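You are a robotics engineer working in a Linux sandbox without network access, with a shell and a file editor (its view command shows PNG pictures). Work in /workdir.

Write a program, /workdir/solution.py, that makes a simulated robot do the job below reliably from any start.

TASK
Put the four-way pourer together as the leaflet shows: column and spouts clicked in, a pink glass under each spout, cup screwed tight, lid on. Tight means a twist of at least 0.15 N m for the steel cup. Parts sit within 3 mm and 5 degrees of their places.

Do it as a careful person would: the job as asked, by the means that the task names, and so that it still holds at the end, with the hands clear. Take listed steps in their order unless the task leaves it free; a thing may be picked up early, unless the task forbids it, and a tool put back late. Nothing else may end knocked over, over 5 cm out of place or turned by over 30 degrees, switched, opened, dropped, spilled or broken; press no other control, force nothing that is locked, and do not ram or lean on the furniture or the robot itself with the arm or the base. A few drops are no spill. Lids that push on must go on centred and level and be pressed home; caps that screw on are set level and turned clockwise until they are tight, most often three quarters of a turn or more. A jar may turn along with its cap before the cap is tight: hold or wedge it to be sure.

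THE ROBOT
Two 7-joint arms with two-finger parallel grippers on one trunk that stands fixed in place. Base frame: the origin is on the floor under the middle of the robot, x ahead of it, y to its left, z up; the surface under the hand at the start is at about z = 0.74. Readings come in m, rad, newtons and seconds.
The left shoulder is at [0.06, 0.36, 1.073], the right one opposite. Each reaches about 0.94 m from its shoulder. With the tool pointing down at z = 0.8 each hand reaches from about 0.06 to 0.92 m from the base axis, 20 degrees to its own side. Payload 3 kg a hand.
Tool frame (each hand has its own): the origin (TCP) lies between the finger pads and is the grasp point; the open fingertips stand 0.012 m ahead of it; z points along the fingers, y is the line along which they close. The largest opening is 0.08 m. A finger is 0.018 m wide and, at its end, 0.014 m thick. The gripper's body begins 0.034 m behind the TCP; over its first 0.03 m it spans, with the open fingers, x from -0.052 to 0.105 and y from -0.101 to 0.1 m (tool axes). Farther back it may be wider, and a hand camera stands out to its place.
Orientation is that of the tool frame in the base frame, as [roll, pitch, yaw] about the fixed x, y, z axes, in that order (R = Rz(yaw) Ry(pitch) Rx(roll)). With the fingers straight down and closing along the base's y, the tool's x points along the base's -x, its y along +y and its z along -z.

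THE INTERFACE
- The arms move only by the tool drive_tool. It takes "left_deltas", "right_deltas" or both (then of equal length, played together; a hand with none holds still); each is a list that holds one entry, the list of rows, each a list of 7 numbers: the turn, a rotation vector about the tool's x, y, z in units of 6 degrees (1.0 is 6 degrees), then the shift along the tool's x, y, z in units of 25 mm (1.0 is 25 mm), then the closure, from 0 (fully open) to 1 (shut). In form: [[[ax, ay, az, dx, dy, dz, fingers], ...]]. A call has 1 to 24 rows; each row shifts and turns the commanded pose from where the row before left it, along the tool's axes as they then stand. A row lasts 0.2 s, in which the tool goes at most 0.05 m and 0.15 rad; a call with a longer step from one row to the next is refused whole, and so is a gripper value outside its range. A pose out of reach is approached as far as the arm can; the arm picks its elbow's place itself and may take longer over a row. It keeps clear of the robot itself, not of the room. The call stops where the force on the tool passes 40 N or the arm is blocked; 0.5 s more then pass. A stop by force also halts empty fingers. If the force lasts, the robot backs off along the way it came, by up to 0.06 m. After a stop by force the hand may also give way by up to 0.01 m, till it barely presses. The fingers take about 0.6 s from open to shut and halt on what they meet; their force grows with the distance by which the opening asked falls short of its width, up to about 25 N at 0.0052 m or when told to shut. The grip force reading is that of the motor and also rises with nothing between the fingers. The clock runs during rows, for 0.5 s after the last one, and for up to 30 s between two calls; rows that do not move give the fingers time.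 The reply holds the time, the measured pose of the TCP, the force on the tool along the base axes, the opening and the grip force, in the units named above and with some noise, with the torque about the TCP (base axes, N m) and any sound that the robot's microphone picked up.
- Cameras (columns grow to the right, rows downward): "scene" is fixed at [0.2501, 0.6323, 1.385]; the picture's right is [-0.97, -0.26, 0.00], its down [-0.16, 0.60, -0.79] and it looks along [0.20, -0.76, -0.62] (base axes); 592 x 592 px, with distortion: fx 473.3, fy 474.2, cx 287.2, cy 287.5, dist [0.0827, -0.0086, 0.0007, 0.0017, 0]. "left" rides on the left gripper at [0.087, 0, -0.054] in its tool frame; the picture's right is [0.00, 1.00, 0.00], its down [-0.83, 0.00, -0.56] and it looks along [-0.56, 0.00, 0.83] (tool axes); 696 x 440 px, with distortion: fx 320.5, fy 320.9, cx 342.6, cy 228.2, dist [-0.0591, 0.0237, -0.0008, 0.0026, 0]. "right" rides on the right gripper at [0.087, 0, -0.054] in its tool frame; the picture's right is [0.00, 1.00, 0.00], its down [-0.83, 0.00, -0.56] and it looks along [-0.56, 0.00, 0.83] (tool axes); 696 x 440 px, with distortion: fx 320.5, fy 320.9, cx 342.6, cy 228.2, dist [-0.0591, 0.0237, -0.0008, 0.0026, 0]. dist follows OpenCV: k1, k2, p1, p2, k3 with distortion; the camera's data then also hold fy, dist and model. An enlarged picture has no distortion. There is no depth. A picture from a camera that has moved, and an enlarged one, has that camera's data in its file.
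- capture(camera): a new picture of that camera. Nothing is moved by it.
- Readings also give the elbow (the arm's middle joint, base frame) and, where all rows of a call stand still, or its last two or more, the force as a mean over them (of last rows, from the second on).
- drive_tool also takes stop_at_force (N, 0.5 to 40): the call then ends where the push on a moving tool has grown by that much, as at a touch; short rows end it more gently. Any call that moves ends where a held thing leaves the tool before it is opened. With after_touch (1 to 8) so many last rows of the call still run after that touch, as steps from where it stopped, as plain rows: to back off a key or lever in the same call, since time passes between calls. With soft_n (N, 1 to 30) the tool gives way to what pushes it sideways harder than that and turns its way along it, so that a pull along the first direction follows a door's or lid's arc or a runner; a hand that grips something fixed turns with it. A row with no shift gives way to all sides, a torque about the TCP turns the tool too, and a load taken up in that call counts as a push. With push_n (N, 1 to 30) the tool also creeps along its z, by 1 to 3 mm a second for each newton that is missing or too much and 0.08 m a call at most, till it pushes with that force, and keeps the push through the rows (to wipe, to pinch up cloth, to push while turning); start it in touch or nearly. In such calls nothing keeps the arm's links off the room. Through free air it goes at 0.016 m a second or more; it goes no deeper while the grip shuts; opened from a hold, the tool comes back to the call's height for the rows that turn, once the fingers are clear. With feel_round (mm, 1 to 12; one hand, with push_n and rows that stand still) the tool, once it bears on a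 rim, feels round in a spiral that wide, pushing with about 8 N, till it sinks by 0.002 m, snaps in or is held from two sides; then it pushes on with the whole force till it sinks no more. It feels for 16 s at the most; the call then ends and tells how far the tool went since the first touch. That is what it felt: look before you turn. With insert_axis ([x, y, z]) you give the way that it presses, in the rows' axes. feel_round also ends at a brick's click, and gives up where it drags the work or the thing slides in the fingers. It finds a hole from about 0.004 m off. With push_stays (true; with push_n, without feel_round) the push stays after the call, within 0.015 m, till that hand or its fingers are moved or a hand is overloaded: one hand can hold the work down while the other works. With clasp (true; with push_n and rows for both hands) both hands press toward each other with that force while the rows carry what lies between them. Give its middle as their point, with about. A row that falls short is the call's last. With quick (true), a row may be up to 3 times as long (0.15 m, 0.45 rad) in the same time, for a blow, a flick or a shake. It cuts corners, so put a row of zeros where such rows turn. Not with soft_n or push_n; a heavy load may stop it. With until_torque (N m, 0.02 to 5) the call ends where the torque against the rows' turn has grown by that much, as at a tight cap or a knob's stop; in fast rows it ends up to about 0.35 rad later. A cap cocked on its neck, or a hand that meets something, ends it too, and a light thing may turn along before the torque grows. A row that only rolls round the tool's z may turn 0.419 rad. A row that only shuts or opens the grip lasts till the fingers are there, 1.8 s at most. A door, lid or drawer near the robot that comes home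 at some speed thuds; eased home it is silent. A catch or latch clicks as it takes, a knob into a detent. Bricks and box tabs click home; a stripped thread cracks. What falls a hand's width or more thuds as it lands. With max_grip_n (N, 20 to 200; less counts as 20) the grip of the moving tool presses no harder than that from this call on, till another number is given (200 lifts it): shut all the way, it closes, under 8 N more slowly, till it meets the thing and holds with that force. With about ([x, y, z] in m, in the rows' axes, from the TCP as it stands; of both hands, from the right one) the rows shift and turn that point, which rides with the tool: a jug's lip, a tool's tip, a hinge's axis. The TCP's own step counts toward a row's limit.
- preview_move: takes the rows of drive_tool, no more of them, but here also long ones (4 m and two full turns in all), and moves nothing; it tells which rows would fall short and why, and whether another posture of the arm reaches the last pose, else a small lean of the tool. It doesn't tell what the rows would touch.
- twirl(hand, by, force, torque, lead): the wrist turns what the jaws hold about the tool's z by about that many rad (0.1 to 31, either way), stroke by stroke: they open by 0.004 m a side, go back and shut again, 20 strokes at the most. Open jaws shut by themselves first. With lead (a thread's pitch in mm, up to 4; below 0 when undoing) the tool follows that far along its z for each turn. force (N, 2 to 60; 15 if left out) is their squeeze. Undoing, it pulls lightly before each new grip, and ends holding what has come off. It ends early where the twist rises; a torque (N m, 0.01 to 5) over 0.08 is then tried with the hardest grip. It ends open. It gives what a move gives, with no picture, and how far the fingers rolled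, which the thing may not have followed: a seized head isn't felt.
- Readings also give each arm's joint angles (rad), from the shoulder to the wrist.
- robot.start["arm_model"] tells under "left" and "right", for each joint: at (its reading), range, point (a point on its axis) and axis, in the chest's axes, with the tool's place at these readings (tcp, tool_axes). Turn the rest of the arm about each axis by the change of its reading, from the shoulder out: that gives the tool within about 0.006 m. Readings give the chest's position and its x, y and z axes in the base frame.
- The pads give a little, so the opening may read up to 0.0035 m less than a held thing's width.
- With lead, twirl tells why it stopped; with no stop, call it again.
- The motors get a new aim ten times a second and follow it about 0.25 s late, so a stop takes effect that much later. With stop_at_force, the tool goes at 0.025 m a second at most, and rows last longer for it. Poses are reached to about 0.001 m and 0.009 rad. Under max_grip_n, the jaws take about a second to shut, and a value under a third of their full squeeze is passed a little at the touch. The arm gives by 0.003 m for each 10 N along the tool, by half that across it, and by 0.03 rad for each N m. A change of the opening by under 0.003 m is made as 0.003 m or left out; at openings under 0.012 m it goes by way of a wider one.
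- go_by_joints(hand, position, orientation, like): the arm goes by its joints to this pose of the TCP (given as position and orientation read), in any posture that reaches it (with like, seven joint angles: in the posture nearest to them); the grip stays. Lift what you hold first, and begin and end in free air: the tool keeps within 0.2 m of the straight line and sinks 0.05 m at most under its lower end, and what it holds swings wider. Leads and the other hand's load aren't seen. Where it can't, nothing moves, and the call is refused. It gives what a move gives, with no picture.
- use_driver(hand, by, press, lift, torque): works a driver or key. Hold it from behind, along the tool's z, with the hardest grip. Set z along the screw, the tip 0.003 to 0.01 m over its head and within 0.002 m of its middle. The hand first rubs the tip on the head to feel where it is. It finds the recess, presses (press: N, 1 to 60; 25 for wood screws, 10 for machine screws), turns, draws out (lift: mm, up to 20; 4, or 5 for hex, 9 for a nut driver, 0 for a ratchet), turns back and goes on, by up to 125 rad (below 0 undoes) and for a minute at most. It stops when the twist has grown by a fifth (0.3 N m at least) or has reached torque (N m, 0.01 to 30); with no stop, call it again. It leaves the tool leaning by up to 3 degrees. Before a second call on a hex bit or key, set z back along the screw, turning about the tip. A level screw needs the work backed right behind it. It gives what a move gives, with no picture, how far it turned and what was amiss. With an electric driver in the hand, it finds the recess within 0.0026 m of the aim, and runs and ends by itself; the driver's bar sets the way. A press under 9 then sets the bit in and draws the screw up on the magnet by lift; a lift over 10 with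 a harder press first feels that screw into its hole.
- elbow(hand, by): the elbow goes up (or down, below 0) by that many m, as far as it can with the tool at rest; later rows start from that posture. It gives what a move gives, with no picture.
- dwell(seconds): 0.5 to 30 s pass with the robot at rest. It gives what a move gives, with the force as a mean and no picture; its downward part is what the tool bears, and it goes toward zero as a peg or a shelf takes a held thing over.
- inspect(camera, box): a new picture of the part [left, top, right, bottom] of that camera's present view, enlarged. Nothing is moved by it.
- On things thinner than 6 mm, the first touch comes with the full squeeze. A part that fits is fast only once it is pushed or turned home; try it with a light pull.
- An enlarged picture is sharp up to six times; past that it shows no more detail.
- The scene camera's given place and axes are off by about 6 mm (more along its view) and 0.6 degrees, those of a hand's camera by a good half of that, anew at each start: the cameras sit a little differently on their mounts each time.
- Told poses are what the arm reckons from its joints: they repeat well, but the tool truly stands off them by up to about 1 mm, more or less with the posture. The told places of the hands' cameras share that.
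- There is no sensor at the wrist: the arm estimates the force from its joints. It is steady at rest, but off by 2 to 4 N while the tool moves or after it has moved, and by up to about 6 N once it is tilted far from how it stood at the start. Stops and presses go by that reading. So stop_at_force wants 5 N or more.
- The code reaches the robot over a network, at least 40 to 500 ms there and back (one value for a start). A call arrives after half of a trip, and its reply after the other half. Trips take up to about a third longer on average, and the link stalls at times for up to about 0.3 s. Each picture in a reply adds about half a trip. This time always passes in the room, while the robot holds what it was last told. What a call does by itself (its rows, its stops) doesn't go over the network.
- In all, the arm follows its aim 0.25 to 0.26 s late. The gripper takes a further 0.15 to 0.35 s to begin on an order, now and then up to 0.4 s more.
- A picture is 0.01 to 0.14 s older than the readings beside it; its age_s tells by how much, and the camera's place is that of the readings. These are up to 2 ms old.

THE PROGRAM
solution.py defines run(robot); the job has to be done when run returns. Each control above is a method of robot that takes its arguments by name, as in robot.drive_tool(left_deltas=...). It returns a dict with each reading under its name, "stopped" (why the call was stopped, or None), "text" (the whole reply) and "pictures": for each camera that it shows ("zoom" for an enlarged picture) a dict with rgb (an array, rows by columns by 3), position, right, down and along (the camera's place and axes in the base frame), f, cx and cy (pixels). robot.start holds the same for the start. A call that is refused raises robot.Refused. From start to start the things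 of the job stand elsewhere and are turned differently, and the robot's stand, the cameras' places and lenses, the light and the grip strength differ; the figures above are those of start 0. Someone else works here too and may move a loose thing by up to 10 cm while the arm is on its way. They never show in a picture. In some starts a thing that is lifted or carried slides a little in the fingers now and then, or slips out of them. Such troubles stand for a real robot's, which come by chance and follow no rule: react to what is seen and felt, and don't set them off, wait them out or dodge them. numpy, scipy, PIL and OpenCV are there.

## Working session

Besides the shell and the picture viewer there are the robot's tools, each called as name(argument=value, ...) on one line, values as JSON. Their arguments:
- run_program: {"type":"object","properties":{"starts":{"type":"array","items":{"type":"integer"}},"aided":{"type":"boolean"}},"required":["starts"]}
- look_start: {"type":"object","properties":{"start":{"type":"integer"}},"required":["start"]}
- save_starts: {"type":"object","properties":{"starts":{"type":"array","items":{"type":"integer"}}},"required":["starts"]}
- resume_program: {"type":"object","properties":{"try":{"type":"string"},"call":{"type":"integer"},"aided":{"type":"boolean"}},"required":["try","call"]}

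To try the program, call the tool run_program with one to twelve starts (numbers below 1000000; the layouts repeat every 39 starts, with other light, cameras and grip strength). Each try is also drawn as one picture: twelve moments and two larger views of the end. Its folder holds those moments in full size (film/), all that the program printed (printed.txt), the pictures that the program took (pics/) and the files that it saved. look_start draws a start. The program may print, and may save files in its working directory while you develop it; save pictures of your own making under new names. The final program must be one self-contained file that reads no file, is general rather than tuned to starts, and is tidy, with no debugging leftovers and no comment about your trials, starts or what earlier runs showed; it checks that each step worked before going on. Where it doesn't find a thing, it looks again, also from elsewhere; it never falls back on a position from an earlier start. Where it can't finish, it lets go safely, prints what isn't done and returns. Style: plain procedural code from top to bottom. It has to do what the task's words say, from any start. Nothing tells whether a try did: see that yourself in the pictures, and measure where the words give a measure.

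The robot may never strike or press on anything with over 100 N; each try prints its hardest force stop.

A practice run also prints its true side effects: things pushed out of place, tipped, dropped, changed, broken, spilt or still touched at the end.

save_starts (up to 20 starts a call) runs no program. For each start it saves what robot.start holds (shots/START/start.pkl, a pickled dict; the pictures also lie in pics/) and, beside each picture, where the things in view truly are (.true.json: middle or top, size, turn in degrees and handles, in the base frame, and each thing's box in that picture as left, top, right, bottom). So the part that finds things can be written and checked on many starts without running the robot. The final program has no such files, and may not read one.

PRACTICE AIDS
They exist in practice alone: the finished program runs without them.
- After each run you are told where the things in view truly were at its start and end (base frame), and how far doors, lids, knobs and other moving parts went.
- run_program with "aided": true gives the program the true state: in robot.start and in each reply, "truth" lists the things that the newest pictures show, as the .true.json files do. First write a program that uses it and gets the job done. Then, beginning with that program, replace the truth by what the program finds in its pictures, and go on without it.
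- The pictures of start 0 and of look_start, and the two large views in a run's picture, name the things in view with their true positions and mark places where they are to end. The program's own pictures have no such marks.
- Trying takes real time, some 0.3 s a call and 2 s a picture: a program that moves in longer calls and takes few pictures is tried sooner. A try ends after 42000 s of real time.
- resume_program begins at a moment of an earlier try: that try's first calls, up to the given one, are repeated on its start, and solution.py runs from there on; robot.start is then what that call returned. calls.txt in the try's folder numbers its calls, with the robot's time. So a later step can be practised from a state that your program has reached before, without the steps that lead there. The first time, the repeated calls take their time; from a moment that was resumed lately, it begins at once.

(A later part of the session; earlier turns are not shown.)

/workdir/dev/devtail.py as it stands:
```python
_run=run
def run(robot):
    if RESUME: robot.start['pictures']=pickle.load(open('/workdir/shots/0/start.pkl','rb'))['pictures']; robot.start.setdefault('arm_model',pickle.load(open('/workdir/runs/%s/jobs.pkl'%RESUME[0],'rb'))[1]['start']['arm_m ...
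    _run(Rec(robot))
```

```bash
cd /workdir/dev; wc -l src/*; cat tweak.py | head -50; cat build.sh; cat src/55_stock*
```

```text
   30 src/00_head.py
   59 src/10_frames.py
    6 src/12_consts.py
   57 src/20_shapes.py
   45 src/25_parts.py
  168 src/30_arms.py
  134 src/35_moves.py
  189 src/40_edges.py
  173 src/45_look.py
  121 src/50_find.py
  178 src/55_stock.py
  213 src/60_plan.py
  197 src/70_handle.py
 1570 total
# test harness: lets go of a carried part on the way, to exercise the recovery
_swing=swing; _pick=pick_up; DROP={'p':{'glass':.25,'spout':.1,'cup':.25,'column':.3,'cross':.3,'lid':.4},'left':3}
def pick_up(job,plan):
    rng=DROP.setdefault('rng',np.random.default_rng(int(abs(job['robot'].start['left_position'][0])*1e4)+int(job['robot'].start['pictures']['left']['f']*100)))
    _pick(job,plan); DROP['now']=bool(plan['thing']['hand']) and DROP['left']>0 and rng.uniform()<DROP['p'][plan['thing']['kind']]
def swing(job,hand,target,joints):
    t=held_by(job,hand)
    if t and DROP.pop('now',0):
        DROP['left']-=1; f=DROP['rng'].uniform(.1,.8); q=joints_of(job,hand); q1=q+f*(joints-q); p=arm_chain(job,hand,q1[None])[0][0]
        _swing(job,hand,p,q1); d=(target[:3,3]-p[:3,3])*[1,1,0]; d=unit(d)*min(.015,norm(d)/5)@p[:3,:3]/.025
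        log('DROP',t['kind'],middle_of(t)); job['closure'][hand]=0.0; t['hand']=None
        play(job,hand,[np.r_[0,0,0,d]]*5); set_fingers(job,hand,0)
        log('DROPPED',[(x['centre'],x['tilt']) for x in job['robot'].truth or [] if x['name']==NAMES[t['kind']] and all(norm(middle_of(o)-x['centre'])>.008 for o in obstacles(job,t))])
        lose(job,t,'was dropped for a test')
    _swing(job,hand,target,joints)
PUSHES["lid"]=(22,34)
#!/bin/bash
# build.sh            -> development build with logging ; build.sh RUN CALL -> resume build ; build.sh final -> clean build
cd /workdir/dev
if [ "$1" = final ]; then cat src/*.py | grep -v '^\s*log(' > ../solution.py
else (cat src/*.py devhead.py; [ -n "$1" ] && echo "RESUME=('$1',$2)"; cat tweak.py devtail.py) > ../solution.py; fi
python -m py_compile ../solution.py && wc -l ../solution.py


# ---------------------------------------------------------------- taking stock

OVERVIEW = {"left": [(0.5, 0.2), (0.66, 0.05)], "right": [(0.5, -0.3), (0.68, -0.22)]}
TOUR = [(-0.21, 0.29), (0.05, 0.29), (0.05, 0), (-0.21, 0), (-0.21, -0.27), (0.08, -0.27)]
# The ways that parts come to rest, likeliest first: kind, tilt, and the step of the headings to try (degrees).
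RESTS = [("cross", 0, 2.5), ("lid", 0, 360), ("glass", 0, 360), ("cup", 73, 8), ("cup", 0, 360), ("spout", 91, 15),
         ("cup", 90, 8), ("glass", 86, 8), ("column", 90, 4), ("column", 0, 15), ("spout", 180, 360),
         ("cup", 180, 360), ("glass", 180, 360), ("lid", 142, 10), ("lid", 180, 360)]


def new_thing(kind, pose, home=None):
    return {"kind": kind, "pose": pose, "home": home, "hand": None, "balks": 0}


def wander(job):
    """A small offset of the viewpoints, another one after each trouble."""
    return 0.06 * np.sign(job["troubles"]) * turn("z", 137 * job["troubles"])[:3, 0]


def search(chart, kind, tilt, headings, count, things):
    """Likely things of a kind in a chart, best first, with their scores; none lies within another."""
    cell, found = chart["cell"], []
    freedom = leeway((0, 0, np.ptp(headings) / len(headings)), (cell / MM, cell / MM, 0))
    for guess, score in likely_poses(chart, kind, resting(kind, tilt), headings, count):
        thing = new_thing(kind, guess)
        if not overlaps(thing, things + found * (kind in WANTED)):
            thing["pose"], share = fit(form_of(thing), guess, chart["views"], freedom, 5 * (cell - MM),
                                       screens_of(things), cell - 1.3 * MM)
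            found.append(dict(thing, score=score + share))
    log("search", kind, tilt, [round(100 * thing["score"]) for thing in found])
    return sorted(found, key=lambda thing: -thing["score"])


def meets(points, things):
    """Whether any of the points is in or close by one of the things on the table."""
    balls = np.c_[points, np.full(len(points), 4 * MM)]
    return gaps(balls[None], [thing for thing in things if thing["kind"] != "table"]).min() < 0


def overlaps(thing, things):
    return meets(core_of(thing)[None], things)


def find_setting(views):
    """The table, the leaflet, the foot and the rack."""
    chart, things = make_chart(views, (0.1, -0.75, TABLE_TOP), (1.3, 0.5), 4 * MM, []), []
    for kind, tilt, headings in [("table", 0, np.arange(-6, 7)), ("leaflet", -60, np.arange(-36, 37, 1.5)),
                                 ("foot", 0, np.arange(0, 90, 3)), ("rack", 0, np.arange(-45, 46, 3))]:
        found = search(chart, kind, tilt, headings, 5, things)
        if not found or found[0]["score"] < 0.5:
            raise RuntimeError("the %s is not to be seen" % kind)
        things.append(found[0])
    return things


def survey(job):
    """Find the large things, and calibrate the cameras on the foot and the rack."""
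    views = []
    for hand, spots in OVERVIEW.items():
        call_up(job, hand)
        for spot in spots:
            travel(job, hand, viewing_pose(job, hand, np.r_[spot, TABLE_TOP] + wander(job) / 2, 0.5, 0, 15))
            views.append(look(job, hand))
    job["things"] = find_setting(views)
    for hand, kind in (("right", "foot"), ("left", "rack")):
        calibrate(job, hand, the(job, kind), look_round(job, hand, the(job, kind)))
    job["things"][:2] = find_setting(remounted(job, views))[:2]
    the(job, "table")["pose"][2, 3] = (the(job, "foot")["pose"][2, 3] + the(job, "rack")["pose"][2, 3]) / 2
    job["surveyed"] = True


def examine(job, thing, hand=None, enough=SEEN):
    """Look closely at a likely thing, settle which way it lies, and tell whether it is there."""
    form, core = form_of(thing), core_of(thing)
    focus = around(core, form["radius"] + 20 * MM)
    views = [look(job, hand, focus)] if hand else go_and_look(job, core, 0.3, focus)
    spins, doubt = [0], 4
    if is_lying(thing["pose"]):
        end_on = any(abs(unit(view["camera"][:3, 3] - core) @ thing["pose"][:3, 2]) > 0.87 for view in views)
        spins, doubt = ([0], 1) if end_on else (range(0, 360, 20), 4)
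    fits = [fit(form, shift(*core) @ turn("z", spin) @ shift(*-core) @ thing["pose"], views,
                leeway((0, 0, 1.5 * doubt), (doubt, doubt, doubt == 1)), 3.5 * doubt * MM,
                screens_of(obstacles(job, thing)), 0.3 * MM) for spin in spins]
    pose, share = max(fits, key=lambda found: found[1] + 0.04 * (found is fits[0]))
    log("examine", thing["kind"], core, st(thing["pose"], pose), np.sort([f[1] for f in fits])[::-1][:5], told(job, thing, pose), "endon" * (doubt == 1))
    thing["pose"] = pose
    return share > enough


def examine_propped(job, thing):
    """Like examine(), but from two sides, for a fallen thing that may rest on or against another."""
    form, core, fits = form_of(thing), core_of(thing), []
    focus = around(core, form["radius"] + 30 * MM)
    views = sum((go_and_look(job, core + [0, y, 0], 0.3, focus) for y in (-0.07, 0.07)), [])
    level = shift(*core) @ turn("z", heading_of(thing["pose"][:, 2]))
    for spun in [level @ turn("z", spin) for spin in range(0, 360, 30)]:
        for tip, rise in ((0, 0), (0, 20), (-18, 5), (18, 5)):
            guess = shift(z=rise * MM) @ spun @ turn("y", tip) @ inv(level) @ thing["pose"]
            fits.append(fit(form, guess, views, leeway((0, 6, 8), (5, 5, 6), spun, guess[:3, 3] - core), 20 * MM,
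                            screens_of(obstacles(job, thing)), 0.3 * MM))
    thing["pose"], share = max(fits, key=lambda found: found[1])
    log("propped", thing["kind"], core, np.sort([f[1] for f in fits])[::-1][:5], told(job, thing, thing["pose"]))
    return len(views) == 2 and share > SEEN


def glimpse(job, thing, views):
    """The share of a thing's edges that far views show where it is thought to be."""
    return fit(form_of(thing), thing["pose"], views, leeway((0, 0, 0), (1, 1, 1)), 3 * MM,
               screens_of(obstacles(job, thing)), 0.7 * MM)[1]


def missing(job, kind):
    return WANTED[kind] - len(of_kind(job["things"], kind))


def find_loose(job, views, kind, tilt, step, top):
    """Add the missing things of a kind that rest at a tilt on a top. Standing glasses that aren't pink are spares."""
    things = obstacles(job)
    corners = apply(top["pose"], hull_of(SHAPES[top["kind"]]["solids"][0]))
    margin = 10 * MM if top["kind"] == "table" else SHAPES[kind]["radius"]
    low = np.r_[corners.min(axis=0)[:2] - margin, corners[:, 2].max()]
    masks = [thing for thing in things if thing is not top or top["kind"] == "table"]
    masks = masks if tilt or kind in BULK else of_kind(things, "leaflet")
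    chart = make_chart(views, low, corners.max(axis=0) + margin, 2 * MM, masks, pink=kind == "glass")
    found = search(chart, kind, tilt, np.arange(0, 360 if tilt else 90, step), 7 * WANTED[kind], things)
    if (kind, tilt) == ("glass", 0):
        found = [glass for glass in found if glass["score"] > 0.75]
        pink = pinkness(views, found, things)
        log("pink", np.sort(pink)[::-1] * 1000)
        for i in np.argsort(-pink):
            if pink[i] > PINK and missing(job, kind):
                job["things"].append(found[i])
            elif top["kind"] == "table":
                job["things"].append(dict(found[i], kind="spare"))
        return
    for thing in found[:missing(job, kind) + 2]:
        likely = thing["score"] > 0.5 and (kind != "glass" or pinkness(views, [thing], things)[0] > PINK)
        check = examine_propped if job["troubles"] and is_lying(thing["pose"]) and meets(points_of(thing), things) else examine
        if likely and missing(job, kind) and check(job, thing) and not overlaps(thing, obstacles(job)):
            job["things"].append(thing)


def find_foot(job):
    """Look for the foot round where it was, and set the pourer there."""
    foot, reach = the(job, "foot"), np.array([0.24, 0.24, 0])
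    middle = foot["pose"][:3, 3]
    views = sum((go_and_look(job, middle + wander(job) + [0, y, 0], 0.42) for y in (-0.07, 0.07)), [])
    chart = make_chart(views, middle - reach, middle + reach, 2 * MM, of_kind(job["things"], "leaflet"))
    found = search(chart, "foot", 0, heading_of(foot["pose"][:, 0]) + np.arange(-44, 46, 2), 3, [])
    if not found or found[0]["score"] < 0.6:
        raise RuntimeError("the foot is not to be seen")
    log("foot", st(foot["pose"], found[0]["pose"]))
    move_pourer(job, found[0]["pose"] @ inv(foot["pose"]))
    job["foot_known"] = True


def take_stock(job):
    """Look the table over and find every part that isn't held or built in."""
    table, _, foot, rack = job["things"][:4]
    views = sum((go_and_look(job, apply(table["pose"], np.r_[spot, 0]) + wander(job), 0.37) for spot in TOUR), [])
    job["things"][4:] = [thing for thing in job["things"][4:] if thing["hand"] or thing["home"] == "foot"]
    for kind in WANTED:
        for place in rack_places(job, kind) + seats_for(job, kind):
            thing = new_thing(kind, place["pose"], None if place["home"] == "foot" and kind in FASTENED else place["home"])
            share = fit(SHAPES[kind], place["pose"], views, leeway((0, 0, 0), (1, 1, 1)), 3 * MM,
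                        screens_of(obstacles(job)), 0.7 * MM)[1]
            log("nest", kind, share)
            if missing(job, kind) and share > 0.25 and examine(job, thing):
                job["things"].append(thing)
    for top in (table, foot, rack):
        for kind, tilt, step in RESTS:
            if missing(job, kind) or (kind, tilt) == ("glass", 0) and top is table:
                find_loose(job, views, kind, tilt, step, top)
    lacking = [kind for kind in WANTED if missing(job, kind)]
    if lacking:
        raise RuntimeError("not found: " + ", ".join(lacking))
```

```bash
cd /workdir/dev; cat src/00_head* src/10_frames* src/12_consts* src/20_shapes* src/25_parts*
```

```text
import cv2
import numpy as np
from numpy.linalg import inv, norm
from scipy.ndimage import gaussian_filter1d, maximum_filter, maximum_filter1d
from scipy.optimize import least_squares
from scipy.spatial.transform import Rotation

MM = 0.001
HANDS = ("left", "right")
TABLE_TOP = 0.74
FULL_OPENING = 0.08
ROW_TURN, ROW_SHIFT = np.radians(6), 25 * MM
PIXEL_MIDDLE = 0.5
CORNERS = [(1, 1), (-1, 1), (-1, -1), (1, -1)]
SIDES = [(1, 0), (0, 1), (-1, 0), (0, -1)]
REST_POSTURE = np.array([0, 0, 0, 2.0, 0, 1.14, -0.785])
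LEAST_BEND = np.array([-9, -9, -9, 0.62, -9, -9, -9])
ROOMY = 40 * MM
BERTH = {"leaflet": 8 * MM}
BULK = {"spout": 2, "cup": 2, "column": 1}
WANTED = {"column": 1, "glass": 4, "cross": 1, "cup": 1, "spout": 4, "lid": 1}
ROUND = ("glass", "cup", "spout", "lid")
CLICKS = ("column", "spout")
FASTENED = CLICKS + ("cup", "lid")
HOVER = 60 * MM
SEEN = 0.4
GLIMPSED = 0.3
FURNITURE = ("table", "leaflet", "rack")


# ---------------------------------------------------------------- frames

def frame(position=(0, 0, 0), axes=None):
    pose = np.eye(4)
    pose[:3, 3] = position
    if axes is not None:
        pose[:3, :3] = axes
    return pose


def turn(axis, degrees):
    return frame(axes=Rotation.from_euler(axis, degrees, degrees=True).as_matrix())


def shift(x=0.0, y=0.0, z=0.0):
    return frame((x, y, z))


def apply(pose, points):
    return points @ pose[:3, :3].T + pose[:3, 3]


def unit(vectors):
    return vectors / (norm(vectors, axis=-1, keepdims=True) + 1e-12)


def nudged(pose, step):
    """The pose turned about its own origin by step[:3] and shifted by step[3:] (base axes)."""
    return frame(pose[:3, 3] + step[3:], Rotation.from_rotvec(step[:3]).as_matrix() @ pose[:3, :3])


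def step_between(start, end):
    """The step that nudged() needs to get from start to end."""
    swing = Rotation.from_matrix(end[:3, :3] @ start[:3, :3].T).as_rotvec()
    return np.r_[swing, end[:3, 3] - start[:3, 3]]


def differ(first, second):
    change = step_between(first, second)
    return norm(change[3:]) > 4 * MM or norm(change[:3]) > 0.08


def tilt_of(pose):
    return np.degrees(np.arccos(np.clip(pose[2, 2], -1, 1)))


def is_lying(pose):
    return 20 < tilt_of(pose) < 160


def heading_of(vector):
    return np.degrees(np.arctan2(vector[1], vector[0]))


def apart(first, second):
    """Level distance between two poses."""
    return norm(first[:2, 3] - second[:2, 3])


DOWN = turn("y", 180)
CAMERA_MOUNT = frame((0.0865, 0, -0.0535)) @ turn("y", -34.28) @ turn("z", 90)
WAITING = {"left": shift(0.26, 0.62, 1.0) @ turn("z", 45) @ DOWN, "right": shift(0.31, -0.38, 1.15) @ DOWN}
CROSSING = {"left": shift(0.45, 0.20, 1.10) @ DOWN, "right": shift(0.45, -0.24, 1.10) @ DOWN}


# ---------------------------------------------------------------- shapes (given in mm)
# A shape has solids, which hide things and are in the way, and wires, the edges that it shows.

def box(half_x, half_y, bottom, top, x=0, y=0):
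    return {"low": MM * np.array([x - half_x, y - half_y, bottom]),
            "high": MM * np.array([x + half_x, y + half_y, top])}


def cone(bottom, top, bottom_radius, top_radius):
    widest = max(bottom_radius, top_radius)
    return dict(box(widest, widest, bottom, top), radii=MM * np.array([bottom_radius, top_radius]))


def hull_of(solid, grow=0.0):
    """Points round the bottom and the top of a solid, grown by so much."""
    low, high = solid["low"] - grow, solid["high"] + grow
    if "radii" not in solid:
        return np.array(np.meshgrid(*zip(low, high))).reshape(3, -1).T
    return np.array([(radius * np.cos(angle), radius * np.sin(angle), z) for angle in np.arange(16) * np.pi / 8
                     for radius, z in zip(solid["radii"] + grow, (low[2], high[2]))])


def line(*corners):
    return [MM * np.array(corners, float)]


def ring(radius, z, x=0, y=0):
    angles = np.linspace(0, 2 * np.pi, 97)
    return line(*[(x + radius * np.cos(a), y + radius * np.sin(a), z) for a in angles])


def oblong(half_x, half_y, z, x=0, y=0):
    return line(*[(x + a * half_x, y + b * half_y, z) for a, b in CORNERS + CORNERS[:1]])


def uprights(half_x, half_y, bottom, top, x=0, y=0):
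    return [line((x + a * half_x, y + b * half_y, bottom), (x + a * half_x, y + b * half_y, top))[0]
            for a, b in CORNERS]


def shape(solids, wires, spacing, clear=False):
    """Sample the wires every so many mm, with the way that they run there."""
    points, ways = [], []
    for wire in wires:
        legs = np.diff(wire, axis=0)
        run_up = np.r_[0, np.cumsum(norm(legs, axis=1))]
        count = max(2, int(run_up[-1] / (spacing * MM)))
        at = (np.arange(count) + 0.5) / count * run_up[-1]
        leg = np.searchsorted(run_up, at) - 1
        points.append(wire[leg] + unit(legs[leg]) * (at - run_up[leg])[:, None])
        ways.append(unit(legs[leg]))
    low = np.min([solid["low"] for solid in solids], axis=0)
    high = np.max([solid["high"] for solid in solids], axis=0)
    return {"solids": solids, "points": np.vstack(points), "ways": np.vstack(ways), "clear": clear,
            "spacing": spacing * MM, "middle": (low + high) / 2, "radius": norm(high - low) / 2}


def cross_wires(z):
    corners = [(a * c + b * s, b * c - a * s, z) for c, s in SIDES for a, b in [(13, 13), (74, 13), (74, -13)]]
    return line(*corners, corners[0])


def rings(radius, z, places):
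    return [ring(radius, z, x, y)[0] for x, y in places]


OUTLETS = [(60 * a, 60 * b) for a, b in SIDES]
RACK_HOLES = [(-35, 46 * k) for k in (-1.5, -0.5, 0.5, 1.5)]
SHAPES = {
    "table": shape([box(350, 450, -30, 0), box(700, 100, -700, 1200, y=-558), box(100, 700, -700, 1200, x=458)],
                   oblong(349.5, 449.5, 0), 10),
    "leaflet": shape([box(148.5, 210, -60, 0, x=148.5)],
                     oblong(148.5, 210, 0, x=148.5) + oblong(43.2, 202, 0, x=138.7) + oblong(131, 67, 0, x=138.7)
                     + oblong(34, 34, 0, x=45.5, y=-134), 8),
    "rack": shape([box(60, 85, 0, 26)], oblong(60, 85, 26) + oblong(60, 85, 0) + rings(5.4, 26, RACK_HOLES), 2.5),
    "foot": shape([box(90, 90, 0, 22), box(17, 17, 22, 42)],
                  oblong(90, 90, 22) + oblong(17, 17, 42) + oblong(10.45, 10.45, 42) + rings(21.25, 22, OUTLETS), 2.5),
    "column": shape([box(10, 10, 0, 20), box(12, 12, 20, 88), box(8, 8, 88, 98), cone(98, 111, 3.8, 3.8)],
                    oblong(10, 10, 1.5) + uprights(10, 10, 1.5, 20) + oblong(12, 12, 20) + uprights(12, 12, 20, 88)
                    + oblong(12, 12, 88) + uprights(8, 8, 88, 97.8) + oblong(8, 8, 97.8), 1.5),
    "cross": shape([box(74, 13, 0, 12), box(13, 74, 0, 12)],
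                   cross_wires(12) + cross_wires(0.3) + oblong(8.5, 8.5, 12) + rings(5, 12, OUTLETS), 2),
    "glass": shape([cone(0, 64, 18.55, 22.8)], ring(22.7, 64) + ring(21.3, 64), 2, clear=True),
    "cup": shape([cone(0, 14, 18, 18), cone(14, 32, 18, 28), cone(32, 70, 28, 28)],
                 ring(18, 0) + ring(18, 14) + ring(27.95, 70) + ring(24.9, 70), 2),
    "spout": shape([cone(0, 3, 3, 4.5), cone(3, 19, 4.5, 4.5), cone(19, 34.5, 8.9, 8.9), cone(34.5, 36, 8.9, 7.4)],
                   ring(3, 0) + ring(8.9, 19) + ring(8.9, 34.5) + ring(7.4, 36), 1),
    "lid": shape([cone(0, 8, 24, 24), cone(8, 11.3, 29, 29), cone(11.3, 27.5, 8, 8)],
                 ring(28.9, 8) + ring(28.9, 11.3) + ring(8, 11.3) + ring(7.8, 27.5), 2),
}
SHAPES["spare"] = SHAPES["glass"]
SIDE_SHAPES = dict(SHAPES, glass=shape(SHAPES["glass"]["solids"], ring(22.85, 64) + ring(18.7, 2.2) + ring(19.2, 9.5), 2))


def finger_shape(width):
    """The two fingers at an opening (m), in the tool frame."""
    half = width / MM / 2
    steps = [(9, 0, 14.5, -6.5, 11), (10, 8, 20, -13, -6.5), (10.5, 11, 27, -40, -13)]
    return shape([box(x, (outer - inner) / 2, low, high, y=side * (half + (inner + outer) / 2))
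                  for x, inner, outer, low, high in steps for side in (-1, 1)], ring(1, 0), 1)
```

```bash
cd /workdir/dev; cat src/30_arms* src/35_moves*
```

```text
# ---------------------------------------------------------------- reach and clearance

def arm_chain(job, hand, joints):
    """Tool poses, joint points and joint axes for an array of postures."""
    model = job["robot"].start["arm_model"][hand]
    axes_now = np.tile(np.transpose(job["robot"].start["chest axes"]), (len(joints), 1, 1))
    origin = np.array(job["robot"].start["chest position"])
    points, axes = np.empty((2, len(joints), 7, 3))
    for j, (axis, point) in enumerate(zip(unit(np.array(model["axis"])), np.array(model["point"]))):
        points[:, j], axes[:, j] = axes_now @ point + origin, axes_now @ axis
        skew, angle = np.cross(np.eye(3), axis), (joints[:, j] - model["at"][j])[:, None, None]
        axes_now = axes_now @ (np.eye(3) + np.sin(angle) * skew + (1 - np.cos(angle)) * (skew @ skew))
        origin = points[:, j] - axes_now @ point
    tools = np.tile(np.eye(4), (len(joints), 1, 1))
    tools[:, :3, :3] = axes_now @ np.transpose(model["tool_axes"])
    tools[:, :3, 3] = axes_now @ np.array(model["tcp"]) + origin
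    return tools, points, axes


def solve_arm(job, hand, targets, joints=None):
    """Postures for an array of tool poses, and how far (rad) each keeps from the joints' ends.

    From given joints the arm moves as little as it can, as it does in rows; else it keeps its elbow up.
    """
    low, high = np.transpose(job["robot"].start["arm_model"][hand]["range"])
    low = np.maximum(low, LEAST_BEND)
    pull = np.zeros(7)
    if joints is None:
        pull = np.array([0.3, 0.03, 0.3, 0.03, 0.06, 0.02, 0.02])
        joints = np.tile(REST_POSTURE, (len(targets), 1))
        _, points, axes = arm_chain(job, hand, joints[:1])
        out = targets[:, :3, 3] - 0.2 * targets[:, :3, 2] - points[0, 0]
        bearing = np.arctan2(out[:, 1], out[:, 0])
        roll = axes[0, 6, 2] * (np.arctan2(-targets[:, 0, 1], targets[:, 1, 1]) - bearing)
        joints[:, 0] = axes[0, 0, 2] * bearing
        joints[:, 6] += (roll - joints[:, 6] + np.pi) % (2 * np.pi) - np.pi
    for round_ in range(30 if pull.any() else 10):
        tools, points, axes = arm_chain(job, hand, joints)
        swing = Rotation.from_matrix(targets[:, :3, :3] @ tools[:, :3, :3].swapaxes(1, 2)).as_rotvec()
        error = np.c_[targets[:, :3, 3] - tools[:, :3, 3], 0.3 * swing][..., None]
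        rates = np.concatenate([np.cross(axes, tools[:, None, :3, 3] - points), 0.3 * axes], axis=2)
        drift = pull * (REST_POSTURE - joints) + 0.5 * (pull > 0) * (np.clip(joints, low + 0.3, high - 0.3) - joints)
        drift = drift[..., None] * (round_ < 26)
        step = (rates @ np.linalg.solve(rates.swapaxes(1, 2) @ rates + 1e-4 * np.eye(6),
                                        error - rates.swapaxes(1, 2) @ drift) + drift)[..., 0]
        joints = np.clip(joints + step / np.maximum(1, np.abs(step).max(axis=1, keepdims=True) / 0.3), low, high)
    spare = np.minimum(joints - low, high - joints).min(axis=1)
    return joints, np.where(np.abs(error).max(axis=(1, 2)) < 1 * MM, spare, -1.0)


def hand_balls(width):
    """Balls (x, y, z, radius) that cover the hand at an opening (m), in the tool frame."""
    half = width / MM / 2
    balls = [(x, side * (half + y), z, 4) for side in (-1, 1) for x in (-5, 5) for y in (4, 10.5) for z in (8, 0)]
    balls += [(x, side * (half + y), z, 6) for side in (-1, 1) for x in (-5, 5)
              for y, z in ((12, -9), (17, -18), (21, -27))]
    balls += [(x, y, -45, 11) for x in (-11, 11) for y in np.linspace(-92, 92, 15)]
    balls += [(0, y, z, radius) for y in np.linspace(-80, 80, 7) for z, radius in ((-65, 26), (-92, 30))]
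    balls += [(-42, y, z, 13) for y in (-8, 8) for z in (-68, -86)]
    balls += [(92, 0, -74, 23), (65, 0, -88, 12), (45, 0, -96, 12), (-42, 42, -135, 30), (-42, -42, -135, 30)]
    balls += [(0, 0, z, 48) for z in (-140, -175, -210, -245)]
    return MM * np.array(balls)


def place_balls(tools, balls):
    centres = balls[:, :3] @ tools[:, :3, :3].swapaxes(1, 2) + tools[:, None, :3, 3]
    return np.dstack([centres, np.broadcast_to(balls[:, 3], centres.shape[:2])])


def arm_balls(job, hand, joints):
    """Balls that cover elbow, forearm and wrist in an array of postures."""
    _, points, axes = arm_chain(job, hand, joints)
    elbow, wrist = points[:, 3], points[:, 5]
    back = axes[:, 4] * np.sign(((elbow - wrist) * axes[:, 4]).sum(axis=1, keepdims=True))
    inward = axes[:, 5] * (1 if hand == "right" else -1)
    balls = [(elbow + 0.05 * axes[:, 3], 0.065), (elbow - 0.05 * axes[:, 3], 0.065), (wrist, 0.06),
             (wrist + 0.075 * inward, 0.06), (wrist + 0.1 * back + 0.08 * inward, 0.045),
             (wrist + 0.2 * back + 0.02 * inward, 0.065), (wrist + 0.3 * back, 0.065)]
    return np.stack([np.c_[centre, np.full(len(joints), radius)] for centre, radius in balls], axis=1)


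def pedestal_balls(job):
    """Balls that cover both shoulders and the links under them."""
    shoulders = [arm_chain(job, hand, REST_POSTURE[None])[1][0, 1] for hand in HANDS]
    return np.array([np.r_[shoulder - [0, 0, depth], radius] for shoulder in shoulders
                     for depth, radius in ((0, 0.11), (0.13, 0.07), (0.25, 0.08))])


def gaps(balls, things):
    """For each solid of the things and each set of balls, the least distance between them, up to ROOMY."""
    balls = np.ascontiguousarray(np.moveaxis(balls, -1, 0), np.float32)
    low, high = (balls[:3] - balls[3]).min(axis=2).T, (balls[:3] + balls[3]).max(axis=2).T
    found = [np.full(len(low), ROOMY)]
    for thing in things:
        form, middle, back = SHAPES[thing["kind"]], middle_of(thing), np.float32(inv(thing["pose"]))
        near = norm(np.clip(middle, low, high) - middle, axis=1) < form["radius"] + ROOMY
        x, y, z = np.tensordot(back[:3, :3], balls[:3, near], 1) + back[:3, 3, None, None]
        for solid in form["solids"] if near.any() else []:
            ends = np.float32([solid["low"], solid["high"]]).T
            out = [np.maximum(first - at, at - last) for at, (first, last) in zip((x, y, z), ends)]
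            if "radii" in solid:
                out[:2] = [np.sqrt(x * x + y * y) - np.interp(z, ends[2], solid["radii"])]
            gap = (np.sqrt(sum(np.maximum(part, 0) ** 2 for part in out)) - balls[3, near]).min(axis=1)
            found.append(found[0].copy())
            found[-1][near] = np.minimum(gap - BERTH.get(thing["kind"], 0), ROOMY)
    return np.array(found)


def other_hand(hand):
    return "left" if hand == "right" else "right"


def joints_of(job, hand):
    return np.array(job["reading"][hand + "_joint angles"])


def obstacles(job, *left_out):
    return [thing for thing in job["things"] if not thing["hand"] and all(thing is not t for t in left_out)]


def arm_clearance(job, hand, joints, balls, things, other_waits=False):
    """For each posture, the room round the arm and the balls that ride on its tool."""
    other = other_hand(hand)
    resting = job["waiting"][other] if other_waits else joints_of(job, other)[None]
    theirs = np.r_[arm_balls(job, other, resting)[0], job["pedestals"],
                   place_balls(arm_chain(job, other, resting)[0], hand_balls(0.0)[::-3])[0]]
    arm = arm_balls(job, hand, joints) + [0, 0, 0, 10 * MM]
    ours = np.concatenate([place_balls(arm_chain(job, hand, joints)[0], balls), arm], axis=1)
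    large = ours[:, ours[0, :, 3] > 20 * MM, None]
    between = norm(large[..., :3] - theirs[:, :3], axis=-1) - large[..., 3] - theirs[:, 3]
    return np.minimum(gaps(ours, things).min(axis=0), between.min(axis=(1, 2)) - 30 * MM)


def riding_balls(job, hand):
    """Balls that cover the hand as it is now, with what it holds."""
    balls = [hand_balls(job["reading"][hand + "_width"])]
    for thing in job["things"]:
        if thing["hand"] == hand:
            points = outline(SHAPES[thing["kind"]], np.ones(3))[0][::5]
            balls.append(np.c_[apply(thing["in_hand"], points), np.full(len(points), 5 * MM)])
    return np.vstack(balls)


def crowding(room):
    return 8 * MM / np.maximum(room, MM) - 8 * MM / ROOMY


def rate_poses(job, hand, tools, width, things, room, rise=0.0):
    """A cost for each tool pose; infinite where the arm can't get there from above with that much room."""
    costs = np.full(len(tools), np.inf)
    balls = hand_balls(width)
    able = np.flatnonzero(gaps(place_balls(tools, balls), things).min(axis=0) >= room)
    if len(able):
        lifted = [shift(z=z) @ tools[able] for z in np.unique(rise * np.array([0, 0.2, 0.5, 1]))]
        by_hand = gaps(np.hstack([place_balls(poses, balls) for poses in lifted]), things)
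        above, spare_above = solve_arm(job, hand, lifted[-1])
        joints, spare = solve_arm(job, hand, lifted[0], above)
        spare = np.minimum(spare, spare_above)
        by_arm = np.min([arm_clearance(job, hand, q, balls[-4:], things, True) for q in (joints, above)], axis=0)
        cost = crowding(by_hand).sum(axis=0) + crowding(by_arm) + 0.15 / np.maximum(spare, 0.01) \
            + 0.1 * (joints[:, [0, 2, 4]] ** 2).sum(axis=1) + 0.05 * np.abs(joints[:, 6] - joints_of(job, hand)[6])
        costs[able] = np.where((spare > 0.06) & (by_hand.min(axis=0) >= room) & (by_arm >= 10 * MM), cost, np.inf)
    for tried in job["ill_tried"][hand]:
        costs += 8 * ((norm(tools[:, :3, :3] - tried[:3, :3], axis=(1, 2)) < 0.7)
                      & (norm(tools[:, :2, 3] - tried[:2, 3], axis=1) < 0.03))
    return np.where(norm(tools[:, :2, 3] - WAITING[other_hand(hand)][:2, 3], axis=1) > 0.22, costs, np.inf)


# ---------------------------------------------------------------- moving

def tool_pose(job, hand):
    reading = job["reading"]
    return frame(reading[hand + "_position"], Rotation.from_euler("xyz", reading[hand + "_orientation"]).as_matrix())


def held_by(job, hand):
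    return next((thing for thing in job["things"] if thing["hand"] == hand), None)


def lose(job, thing, how):
    """Strike a part off the list, so that it is looked for again."""
    job["things"] = [other for other in job["things"] if other is not thing]
    raise RuntimeError("the %s %s" % (thing["kind"], how))


def take_reading(job, hand, reply):
    """Keep a reply's readings, carry a held thing along, and notice if it has gone."""
    job["reading"] = reply
    job["snapped"] |= "snap" in reply.get("heard", "")
    job["aim"][hand] = tool_pose(job, hand)
    thing = held_by(job, hand)
    if thing:
        thing["pose"] = tool_pose(job, hand) @ thing["in_hand"]
        if reply[hand + "_width"] < 4 * MM or "left the tool" in (reply["stopped"] or ""):
            lose(job, thing, "slipped out of the fingers")
    return reply


def play(job, hand, rows, **options):
    rows = [[float(value) for value in row] + [job["closure"][hand]] for row in rows]
    return take_reading(job, hand, job["robot"].drive_tool(**{hand + "_deltas": [rows]}, **options))


def drive(job, hand, target, stride=35 * MM, touch=None):
    """Go straight to a pose. With touch (N) the move may end early on something: then True is returned."""
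    start = job["aim"][hand]
    whole = step_between(start, target)
    count = max(1, int(np.ceil(max(norm(whole[3:]) / stride, norm(whole[:3]) / 0.12))))
    poses = [nudged(start, whole * i / count) for i in range(count)]
    rows = [np.r_[whole[:3] @ pose[:3, :3] / ROW_TURN, whole[3:] @ pose[:3, :3] / ROW_SHIFT] / count for pose in poses]
    for first in range(0, count, 24):
        reply = play(job, hand, rows[first:first + 24], **({"stop_at_force": touch} if touch else {}))
        if reply["stopped"] and touch:
            return True
        if reply["stopped"]:
            raise RuntimeError("the %s arm was stopped: %s" % (hand, reply["stopped"]))
    short = step_between(tool_pose(job, hand), target)
    if norm(short[3:]) > 12 * MM or norm(short[:3]) > 0.1:
        raise RuntimeError("the %s arm fell short of its aim" % hand)
    job["aim"][hand] = target
    return False


def set_fingers(job, hand, width):
    """Drive the fingers to an opening (m) and return the one that they reach."""
    aim, closure = job["aim"][hand], float(np.clip(1 - width / FULL_OPENING, 0, 1))
    if closure != job["closure"][hand]:
        job["closure"][hand] = closure
        if not play(job, hand, [np.zeros(6)])["stopped"]:
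            job["aim"][hand] = aim
    return job["reading"][hand + "_width"]


def swing(job, hand, target, joints):
    orientation = Rotation.from_matrix(target[:3, :3]).as_euler("xyz")
    reply = take_reading(job, hand, job["robot"].go_by_joints(
        hand=hand, position=target[:3, 3].tolist(), orientation=orientation.tolist(), like=joints.tolist()))
    if reply["stopped"]:
        raise RuntimeError("the %s arm was stopped: %s" % (hand, reply["stopped"]))


def align(job, hand, target):
    """Go to a pose near by. By the joints the arm gets there more exactly than by rows."""
    joints, spare = solve_arm(job, hand, target[None], joints_of(job, hand)[None])
    if spare[0] < 0:
        raise RuntimeError("the %s arm can't reach its aim" % hand)
    swing(job, hand, target, joints[0])


def routes(job, hand, target):
    """Clear ways to a pose, best first: how far to rise, then the pose over the target and its posture."""
    lifts = np.array([shift(z=z) for z in np.arange(0, 0.29, 0.04)])
    balls, things = riding_balls(job, hand), obstacles(job)
    ups, up_spare = solve_arm(job, hand, lifts @ job["aim"][hand], np.tile(joints_of(job, hand), (len(lifts), 1)))
    final = solve_arm(job, hand, target[None])[0]
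    downs, down_spare = solve_arm(job, hand, lifts @ target, np.tile(final, (len(lifts), 1)))
    up_room, down_room = [arm_clearance(job, hand, joints, balls, things) for joints in (ups, downs)]
    up_good = np.logical_and.accumulate((up_spare >= 0) & (up_room >= min(up_room[0], 4 * MM) - 2 * MM))
    down_good = np.logical_and.accumulate((down_spare > 0.02) & (down_room >= min(down_room[0], 4 * MM) - 2 * MM))
    found, ramp = [], np.linspace(-3 * MM, 60 * MM, 25)
    for up, down in sorted(np.argwhere(np.outer(up_good, down_good)).tolist(), key=sum):
        if found and up + down > min(found)[0]:
            break
        room = arm_clearance(job, hand, np.linspace(ups[up], downs[down], 25), balls, things)
        if (room > np.minimum(8 * MM, np.minimum(up_room[up_good].max() + ramp,
                                                 down_room[down_good].max() + ramp[::-1]))).all():
            found.append((up + down + 0.3 * (ROOMY - room.min()) / MM, up, down))
    return [(lifts[up], lifts[down] @ target, downs[down]) for _, up, down in sorted(found)]


def travel(job, hand, target, detour=True):
    """Bring the tool to a pose through free air: up, across by the joints, and down."""
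    if norm(step_between(job["aim"][hand], target)) < 3 * MM:
        return
    if detour:
        job["bound_for"] = hand, target
    for lift, over, joints in routes(job, hand, target)[:1]:
        if lift[2, 3] > 0:
            drive(job, hand, lift @ job["aim"][hand])
        try:
            swing(job, hand, over, joints)
        except job["robot"].Refused as refusal:
            log("refused", refusal)
            break
        if over[2, 3] > target[2, 3] + MM:
            drive(job, hand, target)
        return
    if not detour:
        raise RuntimeError("the %s arm finds no clear way" % hand)
    log("detour")
    halfway = (joints_of(job, hand) + solve_arm(job, hand, target[None])[0][0]) / 2
    posture = solve_arm(job, hand, CROSSING[hand][None])[0]
    posture[0, 6] = halfway[6]
    travel(job, hand, arm_chain(job, hand, posture)[0][0], detour=False)
    travel(job, hand, target, detour=False)


def call_up(job, hand):
    """Make room for a hand: the other one goes to its waiting place."""
    travel(job, other_hand(hand), WAITING[other_hand(hand)])
```

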